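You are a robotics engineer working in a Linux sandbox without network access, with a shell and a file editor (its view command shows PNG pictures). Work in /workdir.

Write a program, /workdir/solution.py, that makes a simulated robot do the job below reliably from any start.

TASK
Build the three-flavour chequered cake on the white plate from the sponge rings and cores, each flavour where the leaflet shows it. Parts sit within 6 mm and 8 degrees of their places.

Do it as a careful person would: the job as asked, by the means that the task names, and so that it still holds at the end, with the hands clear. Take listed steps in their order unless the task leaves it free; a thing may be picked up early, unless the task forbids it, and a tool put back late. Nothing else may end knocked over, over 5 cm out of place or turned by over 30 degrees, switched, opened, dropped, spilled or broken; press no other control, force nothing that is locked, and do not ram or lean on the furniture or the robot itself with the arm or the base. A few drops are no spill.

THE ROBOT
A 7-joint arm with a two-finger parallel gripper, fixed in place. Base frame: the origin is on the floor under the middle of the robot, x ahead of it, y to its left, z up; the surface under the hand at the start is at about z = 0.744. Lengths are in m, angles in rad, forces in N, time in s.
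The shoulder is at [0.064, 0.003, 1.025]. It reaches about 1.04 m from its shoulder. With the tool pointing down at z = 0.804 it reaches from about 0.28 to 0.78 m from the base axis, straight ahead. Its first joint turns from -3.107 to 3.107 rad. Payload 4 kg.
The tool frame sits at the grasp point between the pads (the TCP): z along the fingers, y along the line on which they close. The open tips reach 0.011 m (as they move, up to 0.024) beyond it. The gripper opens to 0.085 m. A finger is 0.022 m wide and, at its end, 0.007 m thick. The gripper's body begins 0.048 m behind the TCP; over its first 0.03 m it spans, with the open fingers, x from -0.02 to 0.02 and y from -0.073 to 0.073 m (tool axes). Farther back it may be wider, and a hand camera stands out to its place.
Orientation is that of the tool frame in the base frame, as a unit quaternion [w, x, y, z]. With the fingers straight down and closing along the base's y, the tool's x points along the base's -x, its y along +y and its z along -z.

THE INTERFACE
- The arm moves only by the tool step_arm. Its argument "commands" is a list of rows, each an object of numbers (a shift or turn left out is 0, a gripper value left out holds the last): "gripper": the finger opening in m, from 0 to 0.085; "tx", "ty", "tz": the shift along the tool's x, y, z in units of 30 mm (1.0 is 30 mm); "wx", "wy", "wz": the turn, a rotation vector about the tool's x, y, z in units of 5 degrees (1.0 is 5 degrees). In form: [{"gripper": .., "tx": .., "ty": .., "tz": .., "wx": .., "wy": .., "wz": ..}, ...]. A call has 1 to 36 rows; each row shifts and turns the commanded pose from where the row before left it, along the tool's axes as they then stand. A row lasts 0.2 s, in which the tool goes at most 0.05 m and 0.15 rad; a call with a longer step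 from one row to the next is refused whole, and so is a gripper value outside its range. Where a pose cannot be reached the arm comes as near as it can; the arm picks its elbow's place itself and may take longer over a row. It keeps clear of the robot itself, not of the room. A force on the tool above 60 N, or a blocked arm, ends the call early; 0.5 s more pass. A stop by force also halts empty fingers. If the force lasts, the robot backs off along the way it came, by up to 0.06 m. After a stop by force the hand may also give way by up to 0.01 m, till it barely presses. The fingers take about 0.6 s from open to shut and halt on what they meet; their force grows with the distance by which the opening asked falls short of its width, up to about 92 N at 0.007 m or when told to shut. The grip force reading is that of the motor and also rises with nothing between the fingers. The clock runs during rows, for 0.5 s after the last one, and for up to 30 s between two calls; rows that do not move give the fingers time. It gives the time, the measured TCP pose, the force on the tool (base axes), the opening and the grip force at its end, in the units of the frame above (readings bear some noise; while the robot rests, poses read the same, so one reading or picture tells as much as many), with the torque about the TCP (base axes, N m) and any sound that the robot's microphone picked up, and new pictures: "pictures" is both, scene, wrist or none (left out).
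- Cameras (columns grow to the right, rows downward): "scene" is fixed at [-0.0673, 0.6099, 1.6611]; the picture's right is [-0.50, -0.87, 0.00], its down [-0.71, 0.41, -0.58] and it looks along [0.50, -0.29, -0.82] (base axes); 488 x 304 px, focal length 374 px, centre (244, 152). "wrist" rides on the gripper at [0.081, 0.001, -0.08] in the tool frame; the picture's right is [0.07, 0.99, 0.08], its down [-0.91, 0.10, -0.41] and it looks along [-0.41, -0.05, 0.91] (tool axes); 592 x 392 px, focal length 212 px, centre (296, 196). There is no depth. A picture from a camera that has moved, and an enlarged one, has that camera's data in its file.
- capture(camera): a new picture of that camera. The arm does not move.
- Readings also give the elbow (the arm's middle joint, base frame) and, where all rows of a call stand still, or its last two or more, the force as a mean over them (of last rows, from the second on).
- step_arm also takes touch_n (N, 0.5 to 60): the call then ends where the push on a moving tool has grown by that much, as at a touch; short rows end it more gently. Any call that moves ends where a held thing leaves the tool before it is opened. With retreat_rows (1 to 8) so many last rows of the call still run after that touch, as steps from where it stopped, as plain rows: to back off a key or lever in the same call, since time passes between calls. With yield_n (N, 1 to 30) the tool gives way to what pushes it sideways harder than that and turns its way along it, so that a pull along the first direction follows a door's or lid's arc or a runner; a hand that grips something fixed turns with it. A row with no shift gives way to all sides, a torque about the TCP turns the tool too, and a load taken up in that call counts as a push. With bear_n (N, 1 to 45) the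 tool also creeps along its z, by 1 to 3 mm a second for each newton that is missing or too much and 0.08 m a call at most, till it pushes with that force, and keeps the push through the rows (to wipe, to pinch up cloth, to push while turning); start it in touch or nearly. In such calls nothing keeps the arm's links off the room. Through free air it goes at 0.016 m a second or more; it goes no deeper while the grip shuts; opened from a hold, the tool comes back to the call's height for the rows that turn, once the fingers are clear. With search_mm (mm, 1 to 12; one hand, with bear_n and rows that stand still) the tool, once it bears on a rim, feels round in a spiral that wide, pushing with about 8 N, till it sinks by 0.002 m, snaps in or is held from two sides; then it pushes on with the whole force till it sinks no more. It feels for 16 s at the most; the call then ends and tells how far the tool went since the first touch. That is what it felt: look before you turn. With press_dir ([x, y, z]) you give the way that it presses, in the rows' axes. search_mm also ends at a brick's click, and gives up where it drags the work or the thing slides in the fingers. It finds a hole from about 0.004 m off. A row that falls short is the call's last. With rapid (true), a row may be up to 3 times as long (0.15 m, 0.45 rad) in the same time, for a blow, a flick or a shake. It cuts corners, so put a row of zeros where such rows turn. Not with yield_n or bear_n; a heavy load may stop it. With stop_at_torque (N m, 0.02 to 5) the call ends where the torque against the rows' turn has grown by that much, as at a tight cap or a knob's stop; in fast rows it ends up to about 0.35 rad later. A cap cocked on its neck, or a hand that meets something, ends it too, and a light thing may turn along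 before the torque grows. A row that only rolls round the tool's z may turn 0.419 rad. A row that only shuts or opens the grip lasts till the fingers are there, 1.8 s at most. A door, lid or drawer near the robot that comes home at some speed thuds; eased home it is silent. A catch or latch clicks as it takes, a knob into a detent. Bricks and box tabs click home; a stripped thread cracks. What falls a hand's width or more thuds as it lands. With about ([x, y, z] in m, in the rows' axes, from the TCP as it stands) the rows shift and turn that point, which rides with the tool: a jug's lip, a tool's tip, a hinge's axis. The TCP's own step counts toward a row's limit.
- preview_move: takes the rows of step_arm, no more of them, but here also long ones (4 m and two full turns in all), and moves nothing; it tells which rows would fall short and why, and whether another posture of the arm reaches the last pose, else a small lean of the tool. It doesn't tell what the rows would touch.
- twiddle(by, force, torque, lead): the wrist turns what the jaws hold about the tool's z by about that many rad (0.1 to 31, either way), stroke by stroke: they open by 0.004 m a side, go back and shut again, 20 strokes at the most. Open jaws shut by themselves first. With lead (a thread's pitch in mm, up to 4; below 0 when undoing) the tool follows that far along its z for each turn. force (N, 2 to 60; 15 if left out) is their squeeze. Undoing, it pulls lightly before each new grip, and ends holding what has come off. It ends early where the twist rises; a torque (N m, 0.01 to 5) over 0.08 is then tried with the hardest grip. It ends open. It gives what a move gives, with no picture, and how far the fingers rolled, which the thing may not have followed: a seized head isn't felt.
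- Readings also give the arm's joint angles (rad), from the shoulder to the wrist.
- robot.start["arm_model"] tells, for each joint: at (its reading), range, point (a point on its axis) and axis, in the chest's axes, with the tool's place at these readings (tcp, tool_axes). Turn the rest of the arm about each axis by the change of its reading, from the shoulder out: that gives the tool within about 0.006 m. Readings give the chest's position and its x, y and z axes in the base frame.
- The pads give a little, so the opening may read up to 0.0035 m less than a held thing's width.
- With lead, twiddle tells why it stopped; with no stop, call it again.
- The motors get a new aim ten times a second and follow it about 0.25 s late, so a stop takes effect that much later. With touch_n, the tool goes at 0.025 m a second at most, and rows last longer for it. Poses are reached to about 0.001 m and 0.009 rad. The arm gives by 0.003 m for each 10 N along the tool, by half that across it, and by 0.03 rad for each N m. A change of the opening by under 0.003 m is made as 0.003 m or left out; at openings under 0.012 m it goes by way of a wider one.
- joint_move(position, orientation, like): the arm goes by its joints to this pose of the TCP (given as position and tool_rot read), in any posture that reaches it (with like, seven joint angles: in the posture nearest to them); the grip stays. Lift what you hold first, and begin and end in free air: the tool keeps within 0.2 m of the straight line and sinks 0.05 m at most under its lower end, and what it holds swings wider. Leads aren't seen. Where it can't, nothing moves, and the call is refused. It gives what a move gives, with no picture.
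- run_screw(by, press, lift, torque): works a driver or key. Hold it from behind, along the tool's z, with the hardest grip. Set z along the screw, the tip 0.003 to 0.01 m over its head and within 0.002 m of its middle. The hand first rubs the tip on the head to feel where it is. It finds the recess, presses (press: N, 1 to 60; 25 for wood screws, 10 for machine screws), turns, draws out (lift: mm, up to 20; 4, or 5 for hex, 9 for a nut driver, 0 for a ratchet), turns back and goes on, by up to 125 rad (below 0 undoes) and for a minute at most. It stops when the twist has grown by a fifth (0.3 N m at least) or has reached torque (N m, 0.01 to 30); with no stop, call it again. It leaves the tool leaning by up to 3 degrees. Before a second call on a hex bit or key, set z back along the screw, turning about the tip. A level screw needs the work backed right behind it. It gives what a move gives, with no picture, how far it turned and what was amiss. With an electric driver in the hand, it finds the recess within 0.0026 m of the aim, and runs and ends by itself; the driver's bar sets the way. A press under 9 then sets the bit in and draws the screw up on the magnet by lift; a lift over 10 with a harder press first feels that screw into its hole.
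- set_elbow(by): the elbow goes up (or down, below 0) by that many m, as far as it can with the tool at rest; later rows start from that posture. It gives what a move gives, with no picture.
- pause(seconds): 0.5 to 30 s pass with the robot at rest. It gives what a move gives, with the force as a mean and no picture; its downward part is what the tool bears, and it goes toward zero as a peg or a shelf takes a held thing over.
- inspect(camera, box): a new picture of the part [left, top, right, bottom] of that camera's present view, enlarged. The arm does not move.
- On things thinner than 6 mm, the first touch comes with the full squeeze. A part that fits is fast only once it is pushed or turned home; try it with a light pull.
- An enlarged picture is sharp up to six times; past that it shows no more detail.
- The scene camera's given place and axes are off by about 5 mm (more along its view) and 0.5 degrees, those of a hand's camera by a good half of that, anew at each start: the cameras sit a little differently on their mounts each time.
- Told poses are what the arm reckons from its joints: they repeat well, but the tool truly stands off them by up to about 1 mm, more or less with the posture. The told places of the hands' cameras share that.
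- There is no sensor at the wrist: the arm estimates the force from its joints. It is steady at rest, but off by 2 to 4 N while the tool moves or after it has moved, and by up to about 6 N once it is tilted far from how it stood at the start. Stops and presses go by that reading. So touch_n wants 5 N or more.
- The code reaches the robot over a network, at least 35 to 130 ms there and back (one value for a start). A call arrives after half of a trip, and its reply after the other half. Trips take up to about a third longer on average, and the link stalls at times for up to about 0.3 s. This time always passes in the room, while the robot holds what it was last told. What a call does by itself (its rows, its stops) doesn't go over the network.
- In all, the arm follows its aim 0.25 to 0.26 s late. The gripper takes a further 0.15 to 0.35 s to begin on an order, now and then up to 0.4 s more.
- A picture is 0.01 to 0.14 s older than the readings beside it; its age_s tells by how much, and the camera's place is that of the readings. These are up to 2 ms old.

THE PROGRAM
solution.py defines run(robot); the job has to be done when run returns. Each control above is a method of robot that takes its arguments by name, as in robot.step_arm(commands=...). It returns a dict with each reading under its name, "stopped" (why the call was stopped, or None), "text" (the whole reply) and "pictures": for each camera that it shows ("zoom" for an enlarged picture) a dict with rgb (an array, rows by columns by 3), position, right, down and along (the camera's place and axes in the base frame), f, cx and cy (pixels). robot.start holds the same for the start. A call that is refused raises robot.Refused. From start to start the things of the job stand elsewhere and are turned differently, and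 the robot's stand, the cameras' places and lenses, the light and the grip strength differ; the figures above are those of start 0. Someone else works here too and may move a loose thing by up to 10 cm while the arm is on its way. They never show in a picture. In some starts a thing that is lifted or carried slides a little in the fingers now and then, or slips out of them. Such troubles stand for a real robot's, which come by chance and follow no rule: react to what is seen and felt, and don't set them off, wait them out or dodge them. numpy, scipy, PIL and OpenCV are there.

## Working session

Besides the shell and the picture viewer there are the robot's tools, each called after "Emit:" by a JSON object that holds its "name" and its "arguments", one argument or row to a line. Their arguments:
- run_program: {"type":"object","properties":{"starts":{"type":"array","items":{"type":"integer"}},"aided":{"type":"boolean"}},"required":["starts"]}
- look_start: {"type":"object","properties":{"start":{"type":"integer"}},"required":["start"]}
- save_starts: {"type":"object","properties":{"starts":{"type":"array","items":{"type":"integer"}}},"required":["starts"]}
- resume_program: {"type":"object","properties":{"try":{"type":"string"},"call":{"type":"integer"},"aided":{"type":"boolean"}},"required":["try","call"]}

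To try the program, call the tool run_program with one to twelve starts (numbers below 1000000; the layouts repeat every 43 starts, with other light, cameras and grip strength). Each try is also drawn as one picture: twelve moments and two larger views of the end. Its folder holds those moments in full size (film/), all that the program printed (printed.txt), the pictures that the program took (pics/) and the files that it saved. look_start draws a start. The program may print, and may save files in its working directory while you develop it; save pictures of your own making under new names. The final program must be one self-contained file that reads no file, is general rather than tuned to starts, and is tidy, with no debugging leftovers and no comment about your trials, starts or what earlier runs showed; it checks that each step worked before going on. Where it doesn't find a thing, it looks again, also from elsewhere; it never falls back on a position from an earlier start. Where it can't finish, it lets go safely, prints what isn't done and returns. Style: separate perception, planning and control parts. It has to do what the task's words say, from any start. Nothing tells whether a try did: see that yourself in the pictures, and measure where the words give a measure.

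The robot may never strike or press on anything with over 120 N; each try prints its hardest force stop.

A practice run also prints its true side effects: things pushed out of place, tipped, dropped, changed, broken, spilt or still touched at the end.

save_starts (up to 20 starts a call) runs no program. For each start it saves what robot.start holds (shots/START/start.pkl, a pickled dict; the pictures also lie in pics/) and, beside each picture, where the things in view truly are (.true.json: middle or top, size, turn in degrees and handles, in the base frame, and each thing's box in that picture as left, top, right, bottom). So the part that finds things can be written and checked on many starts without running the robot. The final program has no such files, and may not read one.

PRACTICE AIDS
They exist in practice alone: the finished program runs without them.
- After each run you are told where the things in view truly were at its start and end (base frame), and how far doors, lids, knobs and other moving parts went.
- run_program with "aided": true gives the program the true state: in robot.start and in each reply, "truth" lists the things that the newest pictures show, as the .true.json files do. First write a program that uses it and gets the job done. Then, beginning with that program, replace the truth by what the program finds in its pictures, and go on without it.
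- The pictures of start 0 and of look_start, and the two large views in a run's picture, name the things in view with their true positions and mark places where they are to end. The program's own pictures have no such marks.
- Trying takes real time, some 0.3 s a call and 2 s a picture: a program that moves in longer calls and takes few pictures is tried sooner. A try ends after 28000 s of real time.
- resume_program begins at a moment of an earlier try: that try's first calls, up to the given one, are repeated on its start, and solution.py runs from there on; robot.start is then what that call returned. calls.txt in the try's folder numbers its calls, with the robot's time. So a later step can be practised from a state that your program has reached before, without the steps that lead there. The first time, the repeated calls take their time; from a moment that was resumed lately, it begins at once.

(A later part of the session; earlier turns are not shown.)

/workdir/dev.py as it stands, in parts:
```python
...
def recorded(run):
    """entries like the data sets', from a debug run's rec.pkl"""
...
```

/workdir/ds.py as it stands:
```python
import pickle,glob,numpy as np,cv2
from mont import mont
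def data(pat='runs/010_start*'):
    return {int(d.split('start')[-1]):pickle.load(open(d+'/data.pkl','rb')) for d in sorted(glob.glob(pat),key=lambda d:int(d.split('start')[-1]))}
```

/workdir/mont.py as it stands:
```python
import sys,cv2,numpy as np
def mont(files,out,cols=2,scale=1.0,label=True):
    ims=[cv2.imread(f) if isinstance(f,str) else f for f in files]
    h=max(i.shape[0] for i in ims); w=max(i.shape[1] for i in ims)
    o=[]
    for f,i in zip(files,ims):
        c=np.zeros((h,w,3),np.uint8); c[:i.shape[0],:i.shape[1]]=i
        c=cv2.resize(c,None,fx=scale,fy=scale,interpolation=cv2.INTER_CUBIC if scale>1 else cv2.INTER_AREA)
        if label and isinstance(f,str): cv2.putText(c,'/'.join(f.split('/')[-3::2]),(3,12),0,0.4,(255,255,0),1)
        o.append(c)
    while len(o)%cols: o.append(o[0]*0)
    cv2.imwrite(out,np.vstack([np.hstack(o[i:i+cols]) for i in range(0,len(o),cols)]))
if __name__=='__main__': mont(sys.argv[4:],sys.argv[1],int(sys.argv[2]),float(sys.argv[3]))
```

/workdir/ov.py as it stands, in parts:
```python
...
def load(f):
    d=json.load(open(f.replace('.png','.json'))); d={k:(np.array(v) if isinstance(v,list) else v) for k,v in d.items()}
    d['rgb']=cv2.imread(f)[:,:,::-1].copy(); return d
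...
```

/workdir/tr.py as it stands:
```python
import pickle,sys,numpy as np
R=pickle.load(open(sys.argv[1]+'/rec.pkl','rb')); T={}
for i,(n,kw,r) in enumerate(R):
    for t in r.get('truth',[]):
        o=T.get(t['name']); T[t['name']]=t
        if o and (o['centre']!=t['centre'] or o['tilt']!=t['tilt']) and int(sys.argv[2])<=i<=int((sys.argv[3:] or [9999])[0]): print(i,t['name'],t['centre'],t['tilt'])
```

Emit:
{"name": "run_program", "arguments": {
  "starts": [826957,607,17,28,133,149,181,197],
  "aided": true
}}

```text
start 826957: the program ran to its end; ended at 91 s after 41 calls; force stops 0; side effects: none; picture: runs/037_start826957/film.png
truly, at the start (base frame, m): cake plate middle [0.635, 0.124, 0.769], turned -97.0 degrees; large cocoa sponge ring middle [0.713, 0.354, 0.775], turned 174.0 degrees; small lemon sponge ring middle [0.428, -0.047, 0.775], turned 170.0 degrees; cherry sponge core middle [0.483, 0.085, 0.775], turned -64.0 degrees; large lemon sponge ring middle [0.508, 0.444, 0.775], turned 53.0 degrees; small cherry sponge ring middle [0.405, -0.172, 0.775], turned 168.0 degrees; cocoa sponge core middle [0.449, 0.213, 0.775], turned 138.0 degrees; large cherry sponge ring middle [0.655, -0.099, 0.775], turned -64.0 degrees; small cocoa sponge ring middle [0.455, 0.321, 0.775], turned 97.0 degrees; lemon sponge core middle [0.628, -0.227, 0.775], turned -93.0 degrees; olive work board middle [0.588, 0.139, 0.753], turned -96.0 degrees
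truly, at the end (base frame, m): cake plate middle [0.635, 0.124, 0.769], turned -97.0 degrees; large cocoa sponge ring middle [0.634, 0.124, 0.784], turned 157.0 degrees; small lemon sponge ring middle [0.428, -0.047, 0.775], turned 170.0 degrees; cherry sponge core middle [0.483, 0.085, 0.775], turned -64.0 degrees; large lemon sponge ring middle [0.508, 0.444, 0.775], turned 53.0 degrees; small cherry sponge ring middle [0.405, -0.172, 0.775], turned 168.0 degrees; cocoa sponge core middle [0.449, 0.213, 0.775], turned 138.0 degrees; large cherry sponge ring middle [0.655, -0.099, 0.775], turned -64.0 degrees; small cocoa sponge ring middle [0.455, 0.321, 0.775], turned 97.0 degrees; lemon sponge core middle [0.628, -0.227, 0.775], turned -93.0 degrees; olive work board middle [0.588, 0.139, 0.753], turned -96.0 degrees; cake leaflet middle [0.905, 0.129, 0.877], turned -91.0 degrees
                                                                                                                                                                                                                                                                                                                                                                                                                                                                                                                                                                                                                                                                                                                                                                                                                                                                                                                                                                                                                                                                                                                                                                                                                                                                                                                                                                                                                                                                                                                                                          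                                            
SUM 91s cpu 16 real 101 e "solution.py", line 1919, in run
    try: _run(_Spy(robot))
         ~~~~^^^^^^^^^^^^^
  File "solution.py", line 1764, in run
    job.build()
    ~~~~~~~~~^^
  File "solution.py", line 1450, in build
    self.next_step()
    ~~~~~~~~~~~~~~^^
  File "solution.py", line 1466, in next_step
    self.deliver()
    ~~~~~~~~~~~~^^
  File "solution.py", line 1882, in f
    t = _time.process_time(); r = g(*a, **k)
                                  ~^^^^^^^^^
  File "solution.py", line 1640, in deliver
    if not self.check_seat():
           ~~~~~~~~~~~~~~~^^
  File "solution.py", line 1882, in f
    t = _time.process_time(); r = g(*a, **k)
                                  ~^^^^^^^^^
  File "solution.py", line 1826, in _seat
    stroke = plan_nudge([scene.top_layer[0], Body('core', 9 * UP)], d, scene.obstacles())
                         ~~~~~~~~~~~~~~~^^^
IndexError: list index out of range
 | TRUE xy<=374.9 z<=9.2 tilt<=0

start 607: the program ran to its end; ended at 92 s after 41 calls; force stops 0; side effects: none; picture: runs/037_start607/film.png
truly, at the start (base frame, m): cake plate middle [0.637, -0.088, 0.758], turned -97.0 degrees; large cherry sponge ring middle [0.509, 0.279, 0.759], turned -154.0 degrees; small lemon sponge ring middle [0.508, -0.294, 0.763], turned 36.0 degrees; cocoa sponge core middle [0.445, -0.045, 0.756], turned -149.0 degrees; large lemon sponge ring middle [0.714, 0.081, 0.763], turned 171.0 degrees; small cocoa sponge ring middle [0.528, -0.464, 0.757], turned -21.0 degrees; cherry sponge core middle [0.482, -0.162, 0.763], turned 55.0 degrees; large cocoa sponge ring middle [0.672, -0.273, 0.763], turned 179.0 degrees; small cherry sponge ring middle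 [0.53, 0.08, 0.763], turned -102.0 degrees; lemon sponge core middle [0.445, -0.372, 0.763], turned -54.0 degrees; olive work board middle [0.602, -0.081, 0.742], turned -95.0 degrees
truly, at the end (base frame, m): cake plate middle [0.637, -0.088, 0.758], turned -97.0 degrees; large cherry sponge ring middle [0.636, -0.089, 0.773], turned 175.0 degrees; small lemon sponge ring middle [0.508, -0.294, 0.763], turned 36.0 degrees; cocoa sponge core middle [0.445, -0.045, 0.756], turned -149.0 degrees; large lemon sponge ring middle [0.714, 0.081, 0.763], turned 171.0 degrees; small cocoa sponge ring middle [0.528, -0.464, 0.757], turned -21.0 degrees; cherry sponge core middle [0.482, -0.162, 0.763], turned 55.0 degrees; large cocoa sponge ring middle [0.672, -0.273, 0.763], turned 179.0 degrees; small cherry sponge ring middle [0.53, 0.08, 0.763], turned -102.0 degrees; lemon sponge core middle [0.445, -0.372, 0.763], turned -54.0 degrees; olive work board middle [0.602, -0.081, 0.742], turned -95.0 degrees; cake leaflet middle [0.911, -0.178, 0.866], turned -104.0 degrees
                                                                                                                                                                                                                                                                                                                                                                                                                                                                                                                                                                                                                                                                                                                                                                                                                                                                                                                                                                                                                                                                                                                                                                                                                                                                                                                                                          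                                                                                                                                                                                                                              
SUM 92s cpu 13 real 101 la t10 p5 | e "solution.py", line 1919, in run
    try: _run(_Spy(robot))
         ~~~~^^^^^^^^^^^^^
  File "solution.py", line 1764, in run
    job.build()
    ~~~~~~~~~^^
  File "solution.py", line 1450, in build
    self.next_step()
    ~~~~~~~~~~~~~~^^
  File "solution.py", line 1466, in next_step
    self.deliver()
    ~~~~~~~~~~~~^^
  File "solution.py", line 1882, in f
    t = _time.process_time(); r = g(*a, **k)
                                  ~^^^^^^^^^
  File "solution.py", line 1640, in deliver
    if not self.check_seat():
           ~~~~~~~~~~~~~~~^^
  File "solution.py", line 1882, in f
    t = _time.process_time(); r = g(*a, **k)
                                  ~^^^^^^^^^
  File "solution.py", line 1826, in _seat
    stroke = plan_nudge([scene.top_layer[0], Body('core', 9 * UP)], d, scene.obstacles())
                         ~~~~~~~~~~~~~~~^^^
IndexError: list index out of range
 | TRUE xy<=391.5 z<=10.2 tilt<=31

start 17: the program ran to its end; ended at 106 s after 43 calls; force stops 0; side effects: none; picture: runs/037_start17/film.png
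truly, at the start (base frame, m): cake plate middle [0.731, -0.082, 0.775], turned -87.0 degrees; large lemon sponge ring middle [0.805, 0.153, 0.78], turned -108.0 degrees; small cherry sponge ring middle [0.608, 0.087, 0.78], turned -60.0 degrees; cocoa sponge core middle [0.573, -0.068, 0.78], turned -122.0 degrees; large cherry sponge ring middle [0.72, -0.283, 0.78], turned -141.0 degrees; small cocoa sponge ring middle [0.546, -0.189, 0.78], turned -171.0 degrees; lemon sponge core middle [0.596, -0.01, 0.78], turned 79.0 degrees; large cocoa sponge ring middle [0.586, 0.248, 0.78], turned -88.0 degrees; small lemon sponge ring middle [0.482, -0.341, 0.78], turned 55.0 degrees; cherry sponge core middle [0.698, -0.444, 0.78], turned -175.0 degrees
truly, at the end (base frame, m): cake plate middle [0.731, -0.082, 0.775], turned -87.0 degrees; large lemon sponge ring middle [0.73, -0.081, 0.789], turned -127.0 degrees; small cherry sponge ring middle [0.608, 0.087, 0.78], turned -60.0 degrees; cocoa sponge core middle [0.573, -0.068, 0.78], turned -122.0 degrees; large cherry sponge ring middle [0.72, -0.283, 0.78], turned -141.0 degrees; small cocoa sponge ring middle [0.546, -0.189, 0.78], turned -171.0 degrees; lemon sponge core middle [0.596, -0.01, 0.78], turned 79.0 degrees; large cocoa sponge ring middle [0.586, 0.248, 0.78], turned -88.0 degrees; small lemon sponge ring middle [0.482, -0.341, 0.78], turned 55.0 degrees; cherry sponge core middle [0.698, -0.444, 0.78], turned -175.0 degrees; olive work board middle [0.676, -0.065, 0.759], turned -99.0 degrees; cake leaflet middle [0.959, -0.271, 0.883], turned -106.0 degrees
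                                                                                                                                                                                                                                                                                                                                                                                                                                                                                                                                                                                                                                                                                                                                                                                                                                                                                                                                                                                                                                                                                                                                                                                                                                                                                                                                                                                                                                                                                                                                                                                                    
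SUM 106s cpu 41 real 147 e "solution.py", line 1919, in run
    try: _run(_Spy(robot))
         ~~~~^^^^^^^^^^^^^
  File "solution.py", line 1764, in run
    job.build()
    ~~~~~~~~~^^
  File "solution.py", line 1450, in build
    self.next_step()
    ~~~~~~~~~~~~~~^^
  File "solution.py", line 1466, in next_step
    self.deliver()
    ~~~~~~~~~~~~^^
  File "solution.py", line 1882, in f
    t = _time.process_time(); r = g(*a, **k)
                                  ~^^^^^^^^^
  File "solution.py", line 1640, in deliver
    if not self.check_seat():
           ~~~~~~~~~~~~~~~^^
  File "solution.py", line 1882, in f
    t = _time.process_time(); r = g(*a, **k)
                                  ~^^^^^^^^^
  File "solution.py", line 1826, in _seat
    stroke = plan_nudge([scene.top_layer[0], Body('core', 9 * UP)], d, scene.obstacles())
                         ~~~~~~~~~~~~~~~^^^
IndexError: list index out of range
 | TRUE xy<=363.5 z<=11.5 tilt<=0

start 28: the program ran to its end; ended at 85 s after 41 calls; force stops 0; side effects: none; picture: runs/037_start28/film.png
truly, at the start (base frame, m): cake plate middle [0.597, 0.29, 0.76], turned -94.0 degrees; large lemon sponge ring middle [0.603, 0.463, 0.766], turned -20.0 degrees; small cocoa sponge ring middle [0.426, 0.424, 0.766], turned 17.0 degrees; cherry sponge core middle [0.64, -0.066, 0.766], turned 96.0 degrees; large cocoa sponge ring middle [0.609, 0.097, 0.766], turned -144.0 degrees; small cherry sponge ring middle [0.471, -0.075, 0.766], turned -133.0 degrees; lemon sponge core middle [0.446, 0.336, 0.766], turned -92.0 degrees; large cherry sponge ring middle [0.363, 0.592, 0.766], turned 78.0 degrees; small lemon sponge ring middle [0.412, 0.087, 0.766], turned 60.0 degrees; cocoa sponge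 core middle [0.482, 0.211, 0.766], turned -113.0 degrees
truly, at the end (base frame, m): cake plate middle [0.597, 0.29, 0.76], turned -94.0 degrees; large lemon sponge ring middle [0.597, 0.289, 0.774], turned -32.0 degrees; small cocoa sponge ring middle [0.426, 0.424, 0.766], turned 17.0 degrees; cherry sponge core middle [0.64, -0.066, 0.766], turned 96.0 degrees; large cocoa sponge ring middle [0.609, 0.097, 0.766], turned -144.0 degrees; small cherry sponge ring middle [0.471, -0.075, 0.766], turned -133.0 degrees; lemon sponge core middle [0.446, 0.336, 0.766], turned -92.0 degrees; large cherry sponge ring middle [0.363, 0.592, 0.766], turned 78.0 degrees; small lemon sponge ring middle [0.412, 0.087, 0.766], turned 60.0 degrees; cocoa sponge core middle [0.482, 0.211, 0.766], turned -113.0 degrees; olive work board middle [0.54, 0.276, 0.745], turned -84.0 degrees; cake leaflet middle [0.887, 0.226, 0.868], turned -72.0 degrees
                                                                                                                                                                                                                                                                                                                                                                                                                                                                                                                                                                                                                                                                                                                                                                                                                                                                                                                                                                                                                                                                                                                                                                                                                                                                                                                                                                                                                                                                                                     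                                                                                                  
SUM 85s cpu 13 real 92 e "solution.py", line 1919, in run
    try: _run(_Spy(robot))
         ~~~~^^^^^^^^^^^^^
  File "solution.py", line 1764, in run
    job.build()
    ~~~~~~~~~^^
  File "solution.py", line 1450, in build
    self.next_step()
    ~~~~~~~~~~~~~~^^
  File "solution.py", line 1466, in next_step
    self.deliver()
    ~~~~~~~~~~~~^^
  File "solution.py", line 1882, in f
    t = _time.process_time(); r = g(*a, **k)
                                  ~^^^^^^^^^
  File "solution.py", line 1640, in deliver
    if not self.check_seat():
           ~~~~~~~~~~~~~~~^^
  File "solution.py", line 1882, in f
    t = _time.process_time(); r = g(*a, **k)
                                  ~^^^^^^^^^
  File "solution.py", line 1826, in _seat
    stroke = plan_nudge([scene.top_layer[0], Body('core', 9 * UP)], d, scene.obstacles())
                         ~~~~~~~~~~~~~~~^^^
IndexError: list index out of range
 | TRUE xy<=386.1 z<=8.1 tilt<=0

start 133: the program ran to its end; ended at 543 s after 319 calls; force stops 0; side effects: none; picture: runs/037_start133/film.png
truly, at the start (base frame, m): cake plate middle [0.559, -0.12, 0.754], turned -97.0 degrees; large lemon sponge ring middle [0.541, 0.221, 0.759], turned 23.0 degrees; small cherry sponge ring middle [0.426, 0.039, 0.759], turned -162.0 degrees; cocoa sponge core middle [0.458, -0.054, 0.759], turned -96.0 degrees; large cherry sponge ring middle [0.576, -0.279, 0.759], turned 132.0 degrees; small cocoa sponge ring middle [0.417, -0.438, 0.759], turned -155.0 degrees; lemon sponge core middle [0.594, -0.515, 0.742], turned 164.0 degrees; large cocoa sponge ring middle [0.635, 0.067, 0.759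], turned -87.0 degrees; small lemon sponge ring middle [0.392, -0.224, 0.759], turned -113.0 degrees; cherry sponge core middle [0.421, -0.139, 0.759], turned -88.0 degrees; olive work board middle [0.535, -0.106, 0.739], turned -104.0 degrees
truly, at the end (base frame, m): cake plate middle [0.559, -0.12, 0.754], turned -97.0 degrees; large lemon sponge ring middle [0.556, -0.119, 0.768], turned -16.0 degrees; large cherry sponge ring middle [0.553, -0.126, 0.791], turned 146.0 degrees; large cocoa sponge ring middle [0.558, -0.121, 0.815], turned -109.0 degrees; small lemon sponge ring middle [0.559, -0.121, 0.815], turned -94.0 degrees; cherry sponge core middle [0.559, -0.121, 0.815], turned -80.0 degrees; olive work board middle [0.535, -0.106, 0.739], turned -104.0 degrees
                                                                                                                                                                                                                                                                                                                                                                                                                                                                                                                                                                                                                                                                                                                                                                                                                                                                                                                                                                                                                                                                                                                                                                                                                                                                                                                                                                                                                                                                                                                                                                                                                                                                     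                                                                                                                                                                                                                                                                                                                                                                                            
SUM 543s cpu 38 real 558 !120 stopped in row 8: the force on the tool changed by as much as was aske | #2 offset [-1.  4.] | #4 offset [-4.  3.] | !243 stopped in row 9: the force on the tool changed by as much as was aske | #6 push [-6.  3.] | !367 the cocoa large ring does not sit in its place | !387 the top layer is off the middle | !406 the top layer is off the middle | !426 the top layer is off the middle | #7 offset [-5. -4.] | The cake is built. le,ch,co,ch,co,le,co,le,ch | TRUE xy<=9.2 z<=0.5 tilt<=0

start 149: the program ran to its end; ended at 524 s after 312 calls; force stops 0; side effects: none; picture: runs/037_start149/film.png
truly, at the start (base frame, m): cake plate middle [0.575, 0.138, 0.759], turned -77.0 degrees; large lemon sponge ring middle [0.587, 0.314, 0.764], turned 165.0 degrees; small cherry sponge ring middle [0.509, -0.024, 0.764], turned -164.0 degrees; cocoa sponge core middle [0.454, 0.064, 0.764], turned 96.0 degrees; large cherry sponge ring middle [0.344, 0.433, 0.764], turned -56.0 degrees; small cocoa sponge ring middle [0.546, -0.245, 0.764], turned -62.0 degrees; lemon sponge core middle [0.755, -0.155, 0.764], turned -27.0 degrees; large cocoa sponge ring middle [0.65, -0.068, 0.764], turned -110.0 degrees; small lemon sponge ring middle [0.38, 0.264, 0.764], turned -64.0 degrees; cherry sponge core middle [0.451, -0.184, 0.764], turned 177.0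 degrees; olive work board middle [0.55, 0.125, 0.743], turned -80.0 degrees
truly, at the end (base frame, m): cake plate middle [0.575, 0.138, 0.759], turned -77.0 degrees; large lemon sponge ring middle [0.574, 0.135, 0.772], turned 142.0 degrees; large cherry sponge ring middle [0.576, 0.138, 0.796], turned -99.0 degrees; large cocoa sponge ring middle [0.576, 0.137, 0.819], turned -88.0 degrees; small lemon sponge ring middle [0.577, 0.137, 0.819], turned -90.0 degrees; cherry sponge core middle [0.577, 0.137, 0.819], turned -69.0 degrees; olive work board middle [0.55, 0.125, 0.743], turned -80.0 degrees
                                                                                                                                                                                                                                                                                                                                                                                                                                                                                                                                                                                                                                                                                                                                                                                                                                                                                                                                                                                                                                                                                                                                                                                                                                                                                                                                                                                                                                                                                                                                                                                                                                                                                                                                                                                                                                                      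                                                                                                                                                                                                                                                                                                                                                                                 
SUM 524s cpu 45 real 521 !66 the lemon large ring is not where it was | #2 push [-5.  1.] | #3 push [-2. -5.] | #4 push [-2. -8.] | #8 offset [7. 2.] | !469 stopped in row 8: the force on the tool changed by as much as was aske | !484 the cherry core needs another grip | The cake is built. le,ch,co,ch,co,le,co,le,ch | TRUE xy<=4.0 z<=0.7 tilt<=0

start 181: the program ran to its end; ended at 811 s after 450 calls; force stops 0; side effects: none; picture: runs/037_start181/film.png
truly, at the start (base frame, m): cake plate middle [0.624, 0.223, 0.771], turned -86.0 degrees; large lemon sponge ring middle [0.587, 0.416, 0.776], turned -8.0 degrees; small cherry sponge ring middle [0.433, 0.324, 0.776], turned 8.0 degrees; cocoa sponge core middle [0.676, -0.084, 0.776], turned -57.0 degrees; large cherry sponge ring middle [0.672, 0.035, 0.776], turned 81.0 degrees; small cocoa sponge ring middle [0.476, 0.084, 0.776], turned -70.0 degrees; lemon sponge core middle [0.449, 0.226, 0.776], turned 123.0 degrees; large cocoa sponge ring middle [0.391, 0.565, 0.776], turned -142.0 degrees; small lemon sponge ring middle [0.587, -0.126, 0.776], turned 64.0 degrees; cherry sponge core middle [0.455, 0.168, 0.776], turned -57.0 degrees; olive work board middle [0.576, 0.223, 0.755], turned -76.0 degrees
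truly, at the end (base frame, m): cake plate middle [0.624, 0.223, 0.771], turned -86.0 degrees; large lemon sponge ring middle [0.624, 0.221, 0.785], turned -25.0 degrees; large cherry sponge ring middle [0.625, 0.222, 0.811], turned 102.0 degrees; large cocoa sponge ring middle [0.626, 0.225, 0.836], turned 30.0 degrees; small lemon sponge ring middle [0.626, 0.224, 0.836], turned 101.0 degrees; cherry sponge core middle [0.626, 0.225, 0.836], turned -60.0 degrees; olive work board middle [0.576, 0.223, 0.755], turned -76.0 degrees
                                                                                                                                                                                                                                                                                                                                                                                                                                                                                                                                                                                                                                                                                                                                                                                                                                                                                                                                                                                                                                                                                                                                                                                                                                                                                                                                                                                                                                                                                                                                                                                                
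SUM 811s cpu 110 real 801 #2 push [ 3. -9.] | #5 offset [-3.  5.] | !280 stopped in row 9: the force on the tool changed by as much as was aske | !294 the lemon core needs another grip | #6 push [3. 8.] | !373 the cocoa large ring does not sit in its place | !397 the fingers can't get at the cocoa large ring | !404 the fingers can't get at the cocoa large ring | !412 the fingers can't get at the cocoa large ring | !436 the cocoa large ring is not to be seen | !462 the cocoa large ring is not to be seen | !489 the cocoa large ring is not to be seen | !512 the cocoa large ring is not to be seen | !542 the cocoa large ring is not to be seen | !565 the cocoa large ring is not to be seen | !589 the cocoa large ring is not to be seen | la t37 p5 | #7 push [7. 6.] | !719 the top layer is off the middle | !737 the top layer is off the middle | !755 the top layer is off the middle | The cake is built. le,ch,co,ch,co,le,co,le,ch | TRUE xy<=2.8 z<=0.6 tilt<=0

start 197: the program ran to its end; ended at 106 s after 54 calls; force stops 0; side effects: none; picture: runs/037_start197/film.png
truly, at the start (base frame, m): cake plate middle [0.642, 0.214, 0.766], turned -166.0 degrees; large cocoa sponge ring middle [0.648, 0.479, 0.771], turned 177.0 degrees; small lemon sponge ring middle [0.408, 0.063, 0.771], turned -160.0 degrees; cherry sponge core middle [0.551, 0.097, 0.771], turned 20.0 degrees; large lemon sponge ring middle [0.685, -0.045, 0.771], turned 48.0 degrees; small cherry sponge ring middle [0.474, 0.347, 0.771], turned -156.0 degrees; cocoa sponge core middle [0.404, 0.267, 0.771], turned -103.0 degrees; large cherry sponge ring middle [0.396, 0.491, 0.771], turned -158.0 degrees; small cocoa sponge ring middle [0.418, -0.067, 0.771], turned 153.0 degrees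; lemon sponge core middle [0.564, -0.109, 0.771], turned -62.0 degrees; olive work board middle [0.551, 0.224, 0.749], turned -89.0 degrees
truly, at the end (base frame, m): cake plate middle [0.642, 0.214, 0.766], turned -166.0 degrees; large cocoa sponge ring middle [0.642, 0.214, 0.781], turned 152.0 degrees; small lemon sponge ring middle [0.408, 0.063, 0.771], turned -160.0 degrees; cherry sponge core middle [0.551, 0.097, 0.771], turned 20.0 degrees; large lemon sponge ring middle [0.685, -0.045, 0.771], turned 48.0 degrees; small cherry sponge ring middle [0.474, 0.347, 0.771], turned -156.0 degrees; cocoa sponge core middle [0.404, 0.267, 0.771], turned -103.0 degrees; large cherry sponge ring middle [0.396, 0.491, 0.771], turned -158.0 degrees; small cocoa sponge ring middle [0.418, -0.067, 0.771], turned 153.0 degrees; lemon sponge core middle [0.564, -0.109, 0.771], turned -62.0 degrees; olive work board middle [0.551, 0.224, 0.749], turned -89.0 degrees; cake leaflet middle [0.889, 0.176, 0.873], turned -91.0 degrees
                                                                                                                                                                                                                                                                                                                                                                                                                                                                                                                                                                                                                                                                                                                                                                                                                                                                                                                                                                                                                                                                                                                                                                                                                                                                                                                                                                                                         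                                                                                                                                            
SUM 106s cpu 13 real 108 !67 the cocoa large ring is not where it was | e "solution.py", line 1919, in run
    try: _run(_Spy(robot))
         ~~~~^^^^^^^^^^^^^
  File "solution.py", line 1764, in run
    job.build()
    ~~~~~~~~~^^
  File "solution.py", line 1450, in build
    self.next_step()
    ~~~~~~~~~~~~~~^^
  File "solution.py", line 1466, in next_step
    self.deliver()
    ~~~~~~~~~~~~^^
  File "solution.py", line 1882, in f
    t = _time.process_time(); r = g(*a, **k)
                                  ~^^^^^^^^^
  File "solution.py", line 1640, in deliver
    if not self.check_seat():
           ~~~~~~~~~~~~~~~^^
  File "solution.py", line 1882, in f
    t = _time.process_time(); r = g(*a, **k)
                                  ~^^^^^^^^^
  File "solution.py", line 1826, in _seat
    stroke = plan_nudge([scene.top_layer[0], Body('core', 9 * UP)], d, scene.obstacles())
                         ~~~~~~~~~~~~~~~^^^
IndexError: list index out of range
 | TRUE xy<=370.5 z<=10.2 tilt<=0
```

```bash
cd /workdir; python3 tr.py runs/037_start133 60 | grep "large\|plate" | awk '$6<0.57 || 1' | tail -42; grep -n "FAULT\|!!\|look_at_cake .*layer\|> centre_layer\|< find_at_seat" runs/037_start133/printed.txt | cut -c1-170
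```

```text
61 large lemon sponge ring [0.56, -0.12, 0.768] 0
67 large lemon sponge ring [0.559, -0.12, 0.768] 0
90 large lemon sponge ring [0.56, -0.116, 0.768] 0
100 large lemon sponge ring [0.559, -0.121, 0.768] 0
114 large cherry sponge ring [0.576, -0.278, 0.759] 0
116 large cherry sponge ring [0.576, -0.278, 0.809] 0
118 large cherry sponge ring [0.56, -0.12, 0.835] 0
120 large cherry sponge ring [0.558, -0.12, 0.834] 0
121 large cherry sponge ring [0.559, -0.119, 0.793] 0
122 large cherry sponge ring [0.558, -0.12, 0.791] 0
144 large lemon sponge ring [0.556, -0.119, 0.768] 0
144 large cherry sponge ring [0.552, -0.115, 0.791] 0
159 large cherry sponge ring [0.552, -0.116, 0.791] 0
168 large cherry sponge ring [0.558, -0.119, 0.791] 0
205 large cocoa sponge ring [0.634, 0.067, 0.759] 0
206 large cocoa sponge ring [0.635, 0.067, 0.759] 0
207 large cocoa sponge ring [0.635, 0.067, 0.809] 0
209 large cocoa sponge ring [0.559, -0.12, 0.859] 0
211 large cocoa sponge ring [0.559, -0.119, 0.859] 0
212 large cocoa sponge ring [0.56, -0.119, 0.818] 0
213 large cocoa sponge ring [0.56, -0.119, 0.815] 0
218 large cherry sponge ring [0.552, -0.116, 0.791] 0
218 large cocoa sponge ring [0.553, -0.116, 0.815] 0
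227 large cherry sponge ring [0.559, -0.12, 0.791] 0
227 large cocoa sponge ring [0.56, -0.12, 0.815] 0
236 large cherry sponge ring [0.56, -0.121, 0.791] 0
279 large cherry sponge ring [0.553, -0.126, 0.791] 0
279 large cocoa sponge ring [0.553, -0.126, 0.815] 0
280 large cocoa sponge ring [0.554, -0.125, 0.815] 0
289 large cocoa sponge ring [0.558, -0.121, 0.815] 0
73:< look_at_cake 0.1s layer off [0. 0. 0.] plate cake plate err [ 0.2 -0.1  0.5] sup 1.00 tilt 0/0
74:< find_at_seat 0.8s large lemon sponge ring err [ 0.5  0.7 -0.4] sup 0.90 tilt 0/0 off seat [ 0.3 -0.2 -0.4]
102:!! stopped in row 8: the force on the tool changed by as much as was asked; the commanded pose now lies on the row's line, as far along as the tool got
128:< look_at_cake 0.1s layer off [0.4 0.4 0. ] plate cake plate err [ 0.3 -0.2  0.5] sup 1.00 tilt 0/0
129:< find_at_seat 0.9s small cherry sponge ring err [ 0.3  0.1 -0.5] sup 0.87 tilt 0/0 off seat [ 0.5 -0.1 -0.2]
157:FAULT offset [-1.  4.]
170:< look_at_cake 0.2s layer off [1.  4.5 0. ] plate cake plate err [ 0.5 -0.1  0.5] sup 1.00 tilt 0/0
171:< find_at_seat 1.1s cocoa sponge core err [ 0.3 -0.5  2.3] sup 0.71 tilt 0/0 off seat [-0.7 -0.8  2.9]
173:> centre_layer []
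184:< look_at_cake 0.3s layer off [-0.1 -0.1  0. ] plate cake plate err [ 0.5 -0.1  0.5] sup 1.00 tilt 0/0
221:< look_at_cake 0.2s layer off [-0.5  0.3  0. ] plate cake plate err [ 0.5 -0.   0.5] sup 1.00 tilt 0/0
222:< find_at_seat 1.0s large cherry sponge ring err [0.1 0.6 0.6] sup 0.84 tilt 0/0 off seat [-1.4  0.6  0.4]
248:FAULT offset [-4.  3.]
251:!! stopped in row 9: the force on the tool changed by as much as was asked; the commanded pose now lies on the row's line, as far along as the tool got
305:< look_at_cake 0.3s layer off [-6.   3.5  0. ] plate cake plate err [-0.3  0.4  0.5] sup 1.00 tilt 0/0
306:< find_at_seat 1.2s small cocoa sponge ring err [ 0.1 -0.1  0.8] sup 0.71 tilt 0/0 off seat [0.5 0.  0.2]
308:> centre_layer []
319:< look_at_cake 0.4s layer off [-0.8  1.4  0. ] plate cake plate err [ 0.5 -0.2  0.5] sup 1.00 tilt 0/0
358:< look_at_cake 0.3s layer off [-0.8  1.5  0. ] plate cake plate err [ 0.4 -0.2  0.5] sup 1.00 tilt 0/0
359:< find_at_seat 1.2s lemon sponge core err [-0.2  0.7  0.2] sup 0.90 tilt 0/0 off seat [-0.3  1.3 -0.5]
391:FAULT push [-6.  3.]
402:< look_at_cake 0.3s layer off [-6.4  3.9  0. ] plate cake plate err [ 0.6 -0.2  0.5] sup 1.00 tilt 0/0
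403:< find_at_seat 1.1s large cocoa sponge ring err [-0.   0.5 -0.3] sup 0.84 tilt 0/0 off seat [-6.6  4.7 -0.5]
405:!! the cocoa large ring does not sit in its place
409:> centre_layer []
420:< look_at_cake 1.1s layer off [-6.6  4.1  0. ] plate cake plate err [ 0.8 -0.4  0.5] sup 1.00 tilt 0/0
421:!! the top layer is off the middle
425:> centre_layer []
436:< look_at_cake 0.9s layer off [-6.4  4.   0. ] plate cake plate err [ 0.6 -0.3  0.5] sup 1.00 tilt 0/0
437:!! the top layer is off the middle
441:> centre_layer []
452:< look_at_cake 1.0s layer off [-6.6  4.   0. ] plate cake plate err [ 0.7 -0.3  0.5] sup 1.00 tilt 0/0
453:!! the top layer is off the middle
467:< look_at_cake 0.3s layer off [-1.5  0.7  0. ] plate cake plate err [0.7 0.2 0.5] sup 1.00 tilt 0/0
468:< find_at_seat 1.2s large cocoa sponge ring err [0.5 0.4 0. ] sup 0.86 tilt 0/0 off seat [ 0.7  0.1 -0.2]
513:FAULT offset [-5. -4.]
526:< look_at_cake 0.9s layer off [-4.9 -4.4  0. ] plate cake plate err [0.  0.1 0.5] sup 1.00 tilt 0/0
527:< find_at_seat 1.2s small lemon sponge ring err [ 0.   0.3 -0.1] sup 0.86 tilt 0/0 off seat [-0.1 -0.4 -0.1]
529:> centre_layer []
540:< look_at_cake 0.5s layer off [-0.4  0.3  0. ] plate cake plate err [ 0.3 -0.   0.5] sup 1.00 tilt 0/0
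579:< look_at_cake 0.5s layer off [-0.6 -0.   0. ] plate cake plate err [ 0.4 -0.2  0.5] sup 1.00 tilt 0/0
580:< find_at_seat 1.5s cherry sponge core err [-0.2 -1.5  1.6] sup 0.77 tilt 0/0 off seat [ 0.  -1.9  1.7]
```

```bash
cd /workdir && python3 tr.py runs/037_start181 190 | grep "large\|plate" | tail -32; grep -n "FAULT\|!!\|look_at_cake .*layer\|> centre_layer\|< find_at_seat\|< plan_grasp" runs/037_start181/printed.txt | cut -c1-170 | tail -62
```

```text
209 large cocoa sponge ring [0.391, 0.565, 0.826] 0
211 large cocoa sponge ring [0.623, 0.222, 0.881] 0
212 large cocoa sponge ring [0.623, 0.223, 0.881] 0
213 large cocoa sponge ring [0.623, 0.223, 0.882] 0
214 large cocoa sponge ring [0.624, 0.222, 0.838] 0
215 large cocoa sponge ring [0.624, 0.222, 0.836] 0
220 large cherry sponge ring [0.627, 0.23, 0.811] 0
220 large cocoa sponge ring [0.627, 0.23, 0.836] 0
221 large cocoa sponge ring [0.627, 0.231, 0.836] 0
229 large lemon sponge ring [0.624, 0.221, 0.785] 0
229 large cherry sponge ring [0.625, 0.222, 0.811] 0
229 large cocoa sponge ring [0.627, 0.134, 0.815] 38
349 large cocoa sponge ring [0.628, 0.133, 0.815] 37
350 large cocoa sponge ring [0.628, 0.134, 0.815] 37
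351 large cocoa sponge ring [0.627, 0.134, 0.865] 37
353 large cocoa sponge ring [0.624, 0.222, 0.882] 0
354 large cocoa sponge ring [0.623, 0.222, 0.882] 0
355 large cocoa sponge ring [0.624, 0.222, 0.881] 0
356 large cocoa sponge ring [0.625, 0.223, 0.838] 0
357 large cocoa sponge ring [0.625, 0.223, 0.836] 0
379 large cocoa sponge ring [0.625, 0.222, 0.836] 0
385 large cocoa sponge ring [0.632, 0.23, 0.836] 0
393 large cocoa sponge ring [0.627, 0.225, 0.836] 0
402 large cocoa sponge ring [0.626, 0.225, 0.836] 0
280:!! stopped in row 9: the force on the tool changed by as much as was asked; the commanded pose now lies on the row's line, as far along as the tool got
301:!! the lemon core needs another grip
310:< plan_grasp 0.2s lemon sponge core err [-0.1 -0.3  0.5] sup 0.88 tilt 0/0 lean 0 twist 0 pitch 0
343:< look_at_cake 0.3s layer off [-0.5 -0.4  0. ] plate cake plate err [ 0.1 -0.9  1.4] sup 1.00 tilt 0/0
344:< find_at_seat 1.3s lemon sponge core err [-0.4 -0.4  0.2] sup 0.88 tilt 0/0 off seat [ 1.2  0.7 -0.6]
351:< plan_grasp 0.3s large cocoa sponge ring err [ 0.2 -0.7  0.3] sup 0.80 tilt 0/0 lean 0 twist -0 pitch 0
376:FAULT push [3. 8.]
387:< look_at_cake 0.3s layer off [2.1 6.2 0. ] plate cake plate err [ 0.3 -1.1  1.4] sup 1.00 tilt 0/0
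388:< find_at_seat 1.1s large cocoa sponge ring err [ 0.3 -1.  -0.1] sup 0.82 tilt 0/0 off seat [ 2.9  8.1 -0.7]
390:!! the cocoa large ring does not sit in its place
394:> centre_layer []
405:< look_at_cake 0.3s layer off [ 1.3 -0.3  0. ] plate cake plate err [-0.2 -0.7  1.4] sup 1.00 tilt 0/0
411:< plan_grasp 0.4s None
412:!! the fingers can't get at the cocoa large ring
421:< plan_grasp 0.4s None
422:!! the fingers can't get at the cocoa large ring
431:< plan_grasp 0.4s None
432:!! the fingers can't get at the cocoa large ring
446:< look_at_cake 0.3s layer off [1.3 0.1 0. ] plate cake plate err [ 0.  -0.5  1.4] sup 1.00 tilt 0/0
447:< find_at_seat 1.2s None
466:!! the cocoa large ring is not to be seen
478:< look_at_cake 0.3s layer off [1.4 0.3 0. ] plate cake plate err [ 0.  -0.8  1.4] sup 1.00 tilt 0/0
479:< find_at_seat 1.2s None
498:!! the cocoa large ring is not to be seen
510:< look_at_cake 0.3s layer off [1.5 0.5 0. ] plate cake plate err [ 0.1 -0.6  1.4] sup 1.00 tilt 0/0
511:< find_at_seat 1.2s None
530:!! the cocoa large ring is not to be seen
542:< look_at_cake 0.3s layer off [ 1.4 -0.1  0. ] plate cake plate err [ 0.  -0.6  1.4] sup 1.00 tilt 0/0
543:< find_at_seat 1.2s None
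562:!! the cocoa large ring is not to be seen
576:< look_at_cake 0.3s layer off [1.4 0.8 0. ] plate cake plate err [-0.  -0.8  1.4] sup 1.00 tilt 0/0
577:< find_at_seat 1.2s None
596:!! the cocoa large ring is not to be seen
608:< look_at_cake 0.3s layer off [1.5 0.1 0. ] plate cake plate err [-0.1 -0.7  1.4] sup 1.00 tilt 0/0
609:< find_at_seat 1.1s None
628:!! the cocoa large ring is not to be seen
640:< look_at_cake 0.3s layer off [1.4 0.2 0. ] plate cake plate err [ 0.1 -0.6  1.4] sup 1.00 tilt 0/0
641:< find_at_seat 1.2s None
660:!! the cocoa large ring is not to be seen
672:< look_at_cake 0.3s layer off [1.4 0.5 0. ] plate cake plate err [-0.  -0.8  1.4] sup 1.00 tilt 0/0
673:< find_at_seat 1.2s None
697:< plan_grasp 0.1s large cocoa sponge ring err [ 0.4 -0.6  0.4] sup 0.80 tilt 37/38 lean 32 twist 70 pitch 5
728:< look_at_cake 0.3s layer off [1.7 0.8 0. ] plate cake plate err [ 0.  -1.2  1.4] sup 1.00 tilt 0/0
729:< find_at_seat 1.1s large cocoa sponge ring err [-0.1 -1.   0.1] sup 0.85 tilt 0/0 off seat [ 0.9  0.1 -0.6]
736:< plan_grasp 0.2s small lemon sponge ring err [-0.3  0.2  0.6] sup 0.80 tilt 0/0 lean 0 twist 0 pitch 0
761:FAULT push [7. 6.]
772:< look_at_cake 1.1s layer off [8. 7. 0.] plate cake plate err [-0.2 -0.3  1.4] sup 1.00 tilt 0/0
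773:< find_at_seat 1.1s small lemon sponge ring err [-0.5  0.   0. ] sup 0.85 tilt 0/0 off seat [-0.3 -0.7 -0. ]
775:> centre_layer []
786:< look_at_cake 0.5s layer off [2.8 3.6 0. ] plate cake plate err [-0.  -1.7  1.4] sup 1.00 tilt 0/0
787:!! the top layer is off the middle
791:> centre_layer []
802:< look_at_cake 0.5s layer off [1.9 2.5 0. ] plate cake plate err [ 0.1 -1.5  1.4] sup 1.00 tilt 0/0
803:!! the top layer is off the middle
807:> centre_layer []
818:< look_at_cake 0.5s layer off [1.9 2.6 0. ] plate cake plate err [ 0.3 -1.8  1.4] sup 1.00 tilt 0/0
819:!! the top layer is off the middle
823:> centre_layer []
834:< look_at_cake 0.5s layer off [1.8 2.3 0. ] plate cake plate err [ 0.4 -1.2  1.4] sup 1.00 tilt 0/0
840:< plan_grasp 0.2s cherry sponge core err [-0.3 -0.3  0.8] sup 0.87 tilt 0/0 lean 0 twist 0 pitch 0
873:< look_at_cake 0.5s layer off [1.8 2.  0. ] plate cake plate err [ 0.6 -1.1  1.4] sup 1.00 tilt 0/0
874:< find_at_seat 1.5s cherry sponge core err [ 0.2 -0.4 -0.2] sup 0.85 tilt 0/0 off seat [ 0.1  1.4 -0.3]
```

```bash
cd /workdir && sed -n 374,412p runs/037_start181/printed.txt | cut -c1-170; export OMP_NUM_THREADS=1; python3 - <<'E'
from dev import *
R=pickle.load(open('runs/037_start181/rec.pkl','rb'))
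for i in range(216,236):
    n,kw,r=R[i]; print(i,n,len(kw.get('commands',[])),r.get('position'),r.get('tool_rot'),r.get('gripper_width'),[(t['centre'],t['tilt']) for t in r.get('truth',[]) if t['name'].startswith('large cocoa')], r.get('sound'))
L={e['tag']:e for e in recorded('runs/037_start181')}
tags=[t for t in L if 220<t<242]; print(tags)
cv2.imwrite('v/k181.png',np.vstack([np.hstack([L[t]['pic']['rgb'][...,::-1] for t in tags[i:i+3]]) for i in (0,3)]))
E
```

```text
   step_arm 5 356.0 [0.624, 0.2225, 0.8898] w 0.0588 0.7 F [-0.3, -1.8, -1.3] q [ 0.3  0.8 -0.1  1.1  0.1  1.2 -0.1] 
> check_seat []
FAULT push [3. 8.]
   step_arm 11 358.8 [0.593, 0.1374, 0.8866] w 0.0025 0.0 F [1.0, -1.0, 0.3] q [ 0.   0.7 -0.4  1.3  0.3  1.1  0.8] 
   step_arm 13 361.9 [0.5927, 0.1376, 0.8351] w 0.0025 0.2 F [0.5, -0.6, -1.7] q [ 0.1  0.8 -0.4  1.4  0.3  1.   0.7] 
   step_arm 12 364.9 [0.5994, 0.1542, 0.8354] w 0.0025 0.1 F [0.2, -1.2, -0.9] q [ 0.1  0.8 -0.4  1.4  0.3  1.   0.7] 
   step_arm 9 367.3 [0.5931, 0.1374, 0.8852] w 0.0025 0.0 F [-0.7, -1.0, -0.8] q [ 0.   0.7 -0.4  1.3  0.3  1.1  0.8] 
> look_at_cake []
   step_arm 13 370.5 [0.6044, 0.0857, 0.9391] w 0.0851 0.1 F [0.8, 0.2, -1.1] q [-0.   0.5 -0.2  1.6  0.1  0.8  0.2] 
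   pic 223
   step_arm 9 373.0 [0.5158, 0.3092, 0.9384] w 0.0851 0.1 F [1.2, -0.7, -1.3] q [ 0.5  0.5 -0.2  1.6  0.2  0.8 -0.4] 
   pic 225
< find_stack 0.0s [ 2.6  6.  -0. ]
< look_at_cake 0.3s layer off [2.1 6.2 0. ] plate cake plate err [ 0.3 -1.1  1.4] sup 1.00 tilt 0/0
< find_at_seat 1.1s large cocoa sponge ring err [ 0.3 -1.  -0.1] sup 0.82 tilt 0/0 off seat [ 2.9  8.1 -0.7]
< check_seat 1.5s False
!! the cocoa large ring does not sit in its place
Looking again: the cocoa large ring does not sit in its place.
> back_off []
   step_arm 7 376.5 [0.5167, 0.309, 0.9886] w 0.0851 0.0 F [0.2, -1.4, -0.6] q [ 0.5  0.5 -0.2  1.5  0.2  1.  -0.4] 
> centre_layer []
   step_arm 13 379.7 [0.6547, 0.3138, 0.8856] w 0.0017 0.2 F [0.7, -1.1, -0.9] q [ 0.4  1.1 -0.3  0.7  0.3  1.4  0.7] 
   step_arm 12 382.7 [0.6545, 0.3129, 0.8357] w 0.0017 0.2 F [1.1, -0.4, -1.2] q [ 0.4  1.1 -0.3  0.8  0.3  1.3  0.6] 
   step_arm 10 385.3 [0.6496, 0.2982, 0.8355] w 0.0017 0.1 F [-0.8, -0.5, 0.2] q [ 0.4  1.1 -0.3  0.8  0.3  1.3  0.6] 
   step_arm 8 387.5 [0.6541, 0.3136, 0.8857] w 0.0017 0.1 F [0.6, -1.2, -0.2] q [ 0.4  1.1 -0.3  0.7  0.3  1.4  0.7] 
> look_at_cake []
   step_arm 11 390.2 [0.5001, 0.2841, 0.9139] w 0.0851 0.1 F [-0.4, 0.5, -1.1] q [ 0.4  0.5 -0.3  1.7  0.2  0.7 -0.1] 
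   pic 232
   step_arm 9 392.7 [0.642, 0.0902, 0.9135] w 0.0851 0.0 F [-0.2, -0.4, -0.9] q [-0.1  0.7 -0.3  1.4  0.1  0.9  0.5] 
   pic 234
< find_stack 0.1s [-1.3 -6.  -0. ]
< look_at_cake 0.3s layer off [ 1.3 -0.3  0. ] plate cake plate err [-0.2 -0.7  1.4] sup 1.00 tilt 0/0
> fetch [('large ring', 'cocoa')]
   step_arm 5 394.7 [0.6139, 0.1328, 0.9379] w 0.0851 0.1 F [0.6, 0.0, -1.5] q [-0.   0.6 -0.3  1.5  0.1  0.9  0.4] 
   pic 236
   step_arm 7 396.8 [0.5307, 0.2458, 0.9386] w 0.0851 0.0 F [0.1, -0.2, -1.1] q [ 0.3  0.5 -0.3  1.7  0.1  0.8  0.1] 
   pic 238
< plan_grasp 0.4s None
!! the fingers can't get at the cocoa large ring
216 pause 0 [0.6242, 0.2223, 0.8497] [0.003, 0.983, 0.184, 0.001] 0.0588 [([0.624, 0.222, 0.836], 0)] None
217 step_arm 5 [0.624, 0.2225, 0.8898] [0.003, 0.983, 0.184, 0.001] 0.0588 [([0.624, 0.222, 0.836], 0)] None
218 step_arm 11 [0.593, 0.1374, 0.8866] [0.001, 0.819, 0.574, 0.001] 0.0025 [([0.624, 0.222, 0.836], 0)] None
219 step_arm 13 [0.5927, 0.1376, 0.8351] [0.002, 0.819, 0.574, 0.0] 0.0025 [([0.624, 0.222, 0.836], 0)] None
220 step_arm 12 [0.5994, 0.1542, 0.8354] [-0.002, 0.817, 0.577, 0.0] 0.0025 [([0.627, 0.23, 0.836], 0)] None
221 step_arm 9 [0.5931, 0.1374, 0.8852] [-0.002, 0.817, 0.577, 0.0] 0.0025 [([0.627, 0.231, 0.836], 0)] None
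222 step_arm 13 [0.6044, 0.0857, 0.9391] [-0.024, 0.975, 0.183, 0.121] 0.0851 [([0.627, 0.231, 0.836], 0)] None
223 capture 0 None None None [([0.627, 0.231, 0.836], 0)] None
224 step_arm 9 [0.5158, 0.3092, 0.9384] [-0.023, 0.975, 0.184, 0.122] 0.0851 [([0.627, 0.231, 0.836], 0)] None
225 capture 0 None None None [([0.627, 0.231, 0.836], 0)] None
226 step_arm 7 [0.5167, 0.309, 0.9886] [-0.024, 0.975, 0.184, 0.122] 0.0851 [([0.627, 0.231, 0.836], 0)] None
227 step_arm 13 [0.6547, 0.3138, 0.8856] [0.001, 0.811, 0.585, -0.001] 0.0017 [([0.627, 0.231, 0.836], 0)] None
228 step_arm 12 [0.6545, 0.3129, 0.8357] [0.001, 0.812, 0.584, -0.001] 0.0017 [([0.627, 0.231, 0.836], 0)] None
229 step_arm 10 [0.6496, 0.2982, 0.8355] [0.001, 0.812, 0.584, -0.001] 0.0017 [([0.627, 0.134, 0.815], 38)] None
230 step_arm 8 [0.6541, 0.3136, 0.8857] [0.0, 0.809, 0.587, 0.001] 0.0017 [([0.627, 0.134, 0.815], 38)] None
231 step_arm 11 [0.5001, 0.2841, 0.9139] [-0.039, 0.942, 0.311, 0.119] 0.0851 [([0.627, 0.134, 0.815], 38)] None
232 capture 0 None None None [([0.627, 0.134, 0.815], 38)] None
233 step_arm 9 [0.642, 0.0902, 0.9135] [-0.04, 0.942, 0.311, 0.119] 0.0851 [([0.627, 0.134, 0.815], 38)] None
234 capture 0 None None None [([0.627, 0.134, 0.815], 38)] None
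235 step_arm 5 [0.6139, 0.1328, 0.9379] [-0.039, 0.942, 0.311, 0.119] 0.0851 [([0.627, 0.134, 0.815], 38)] None
[223, 225, 232, 234, 236, 238, 241]
```

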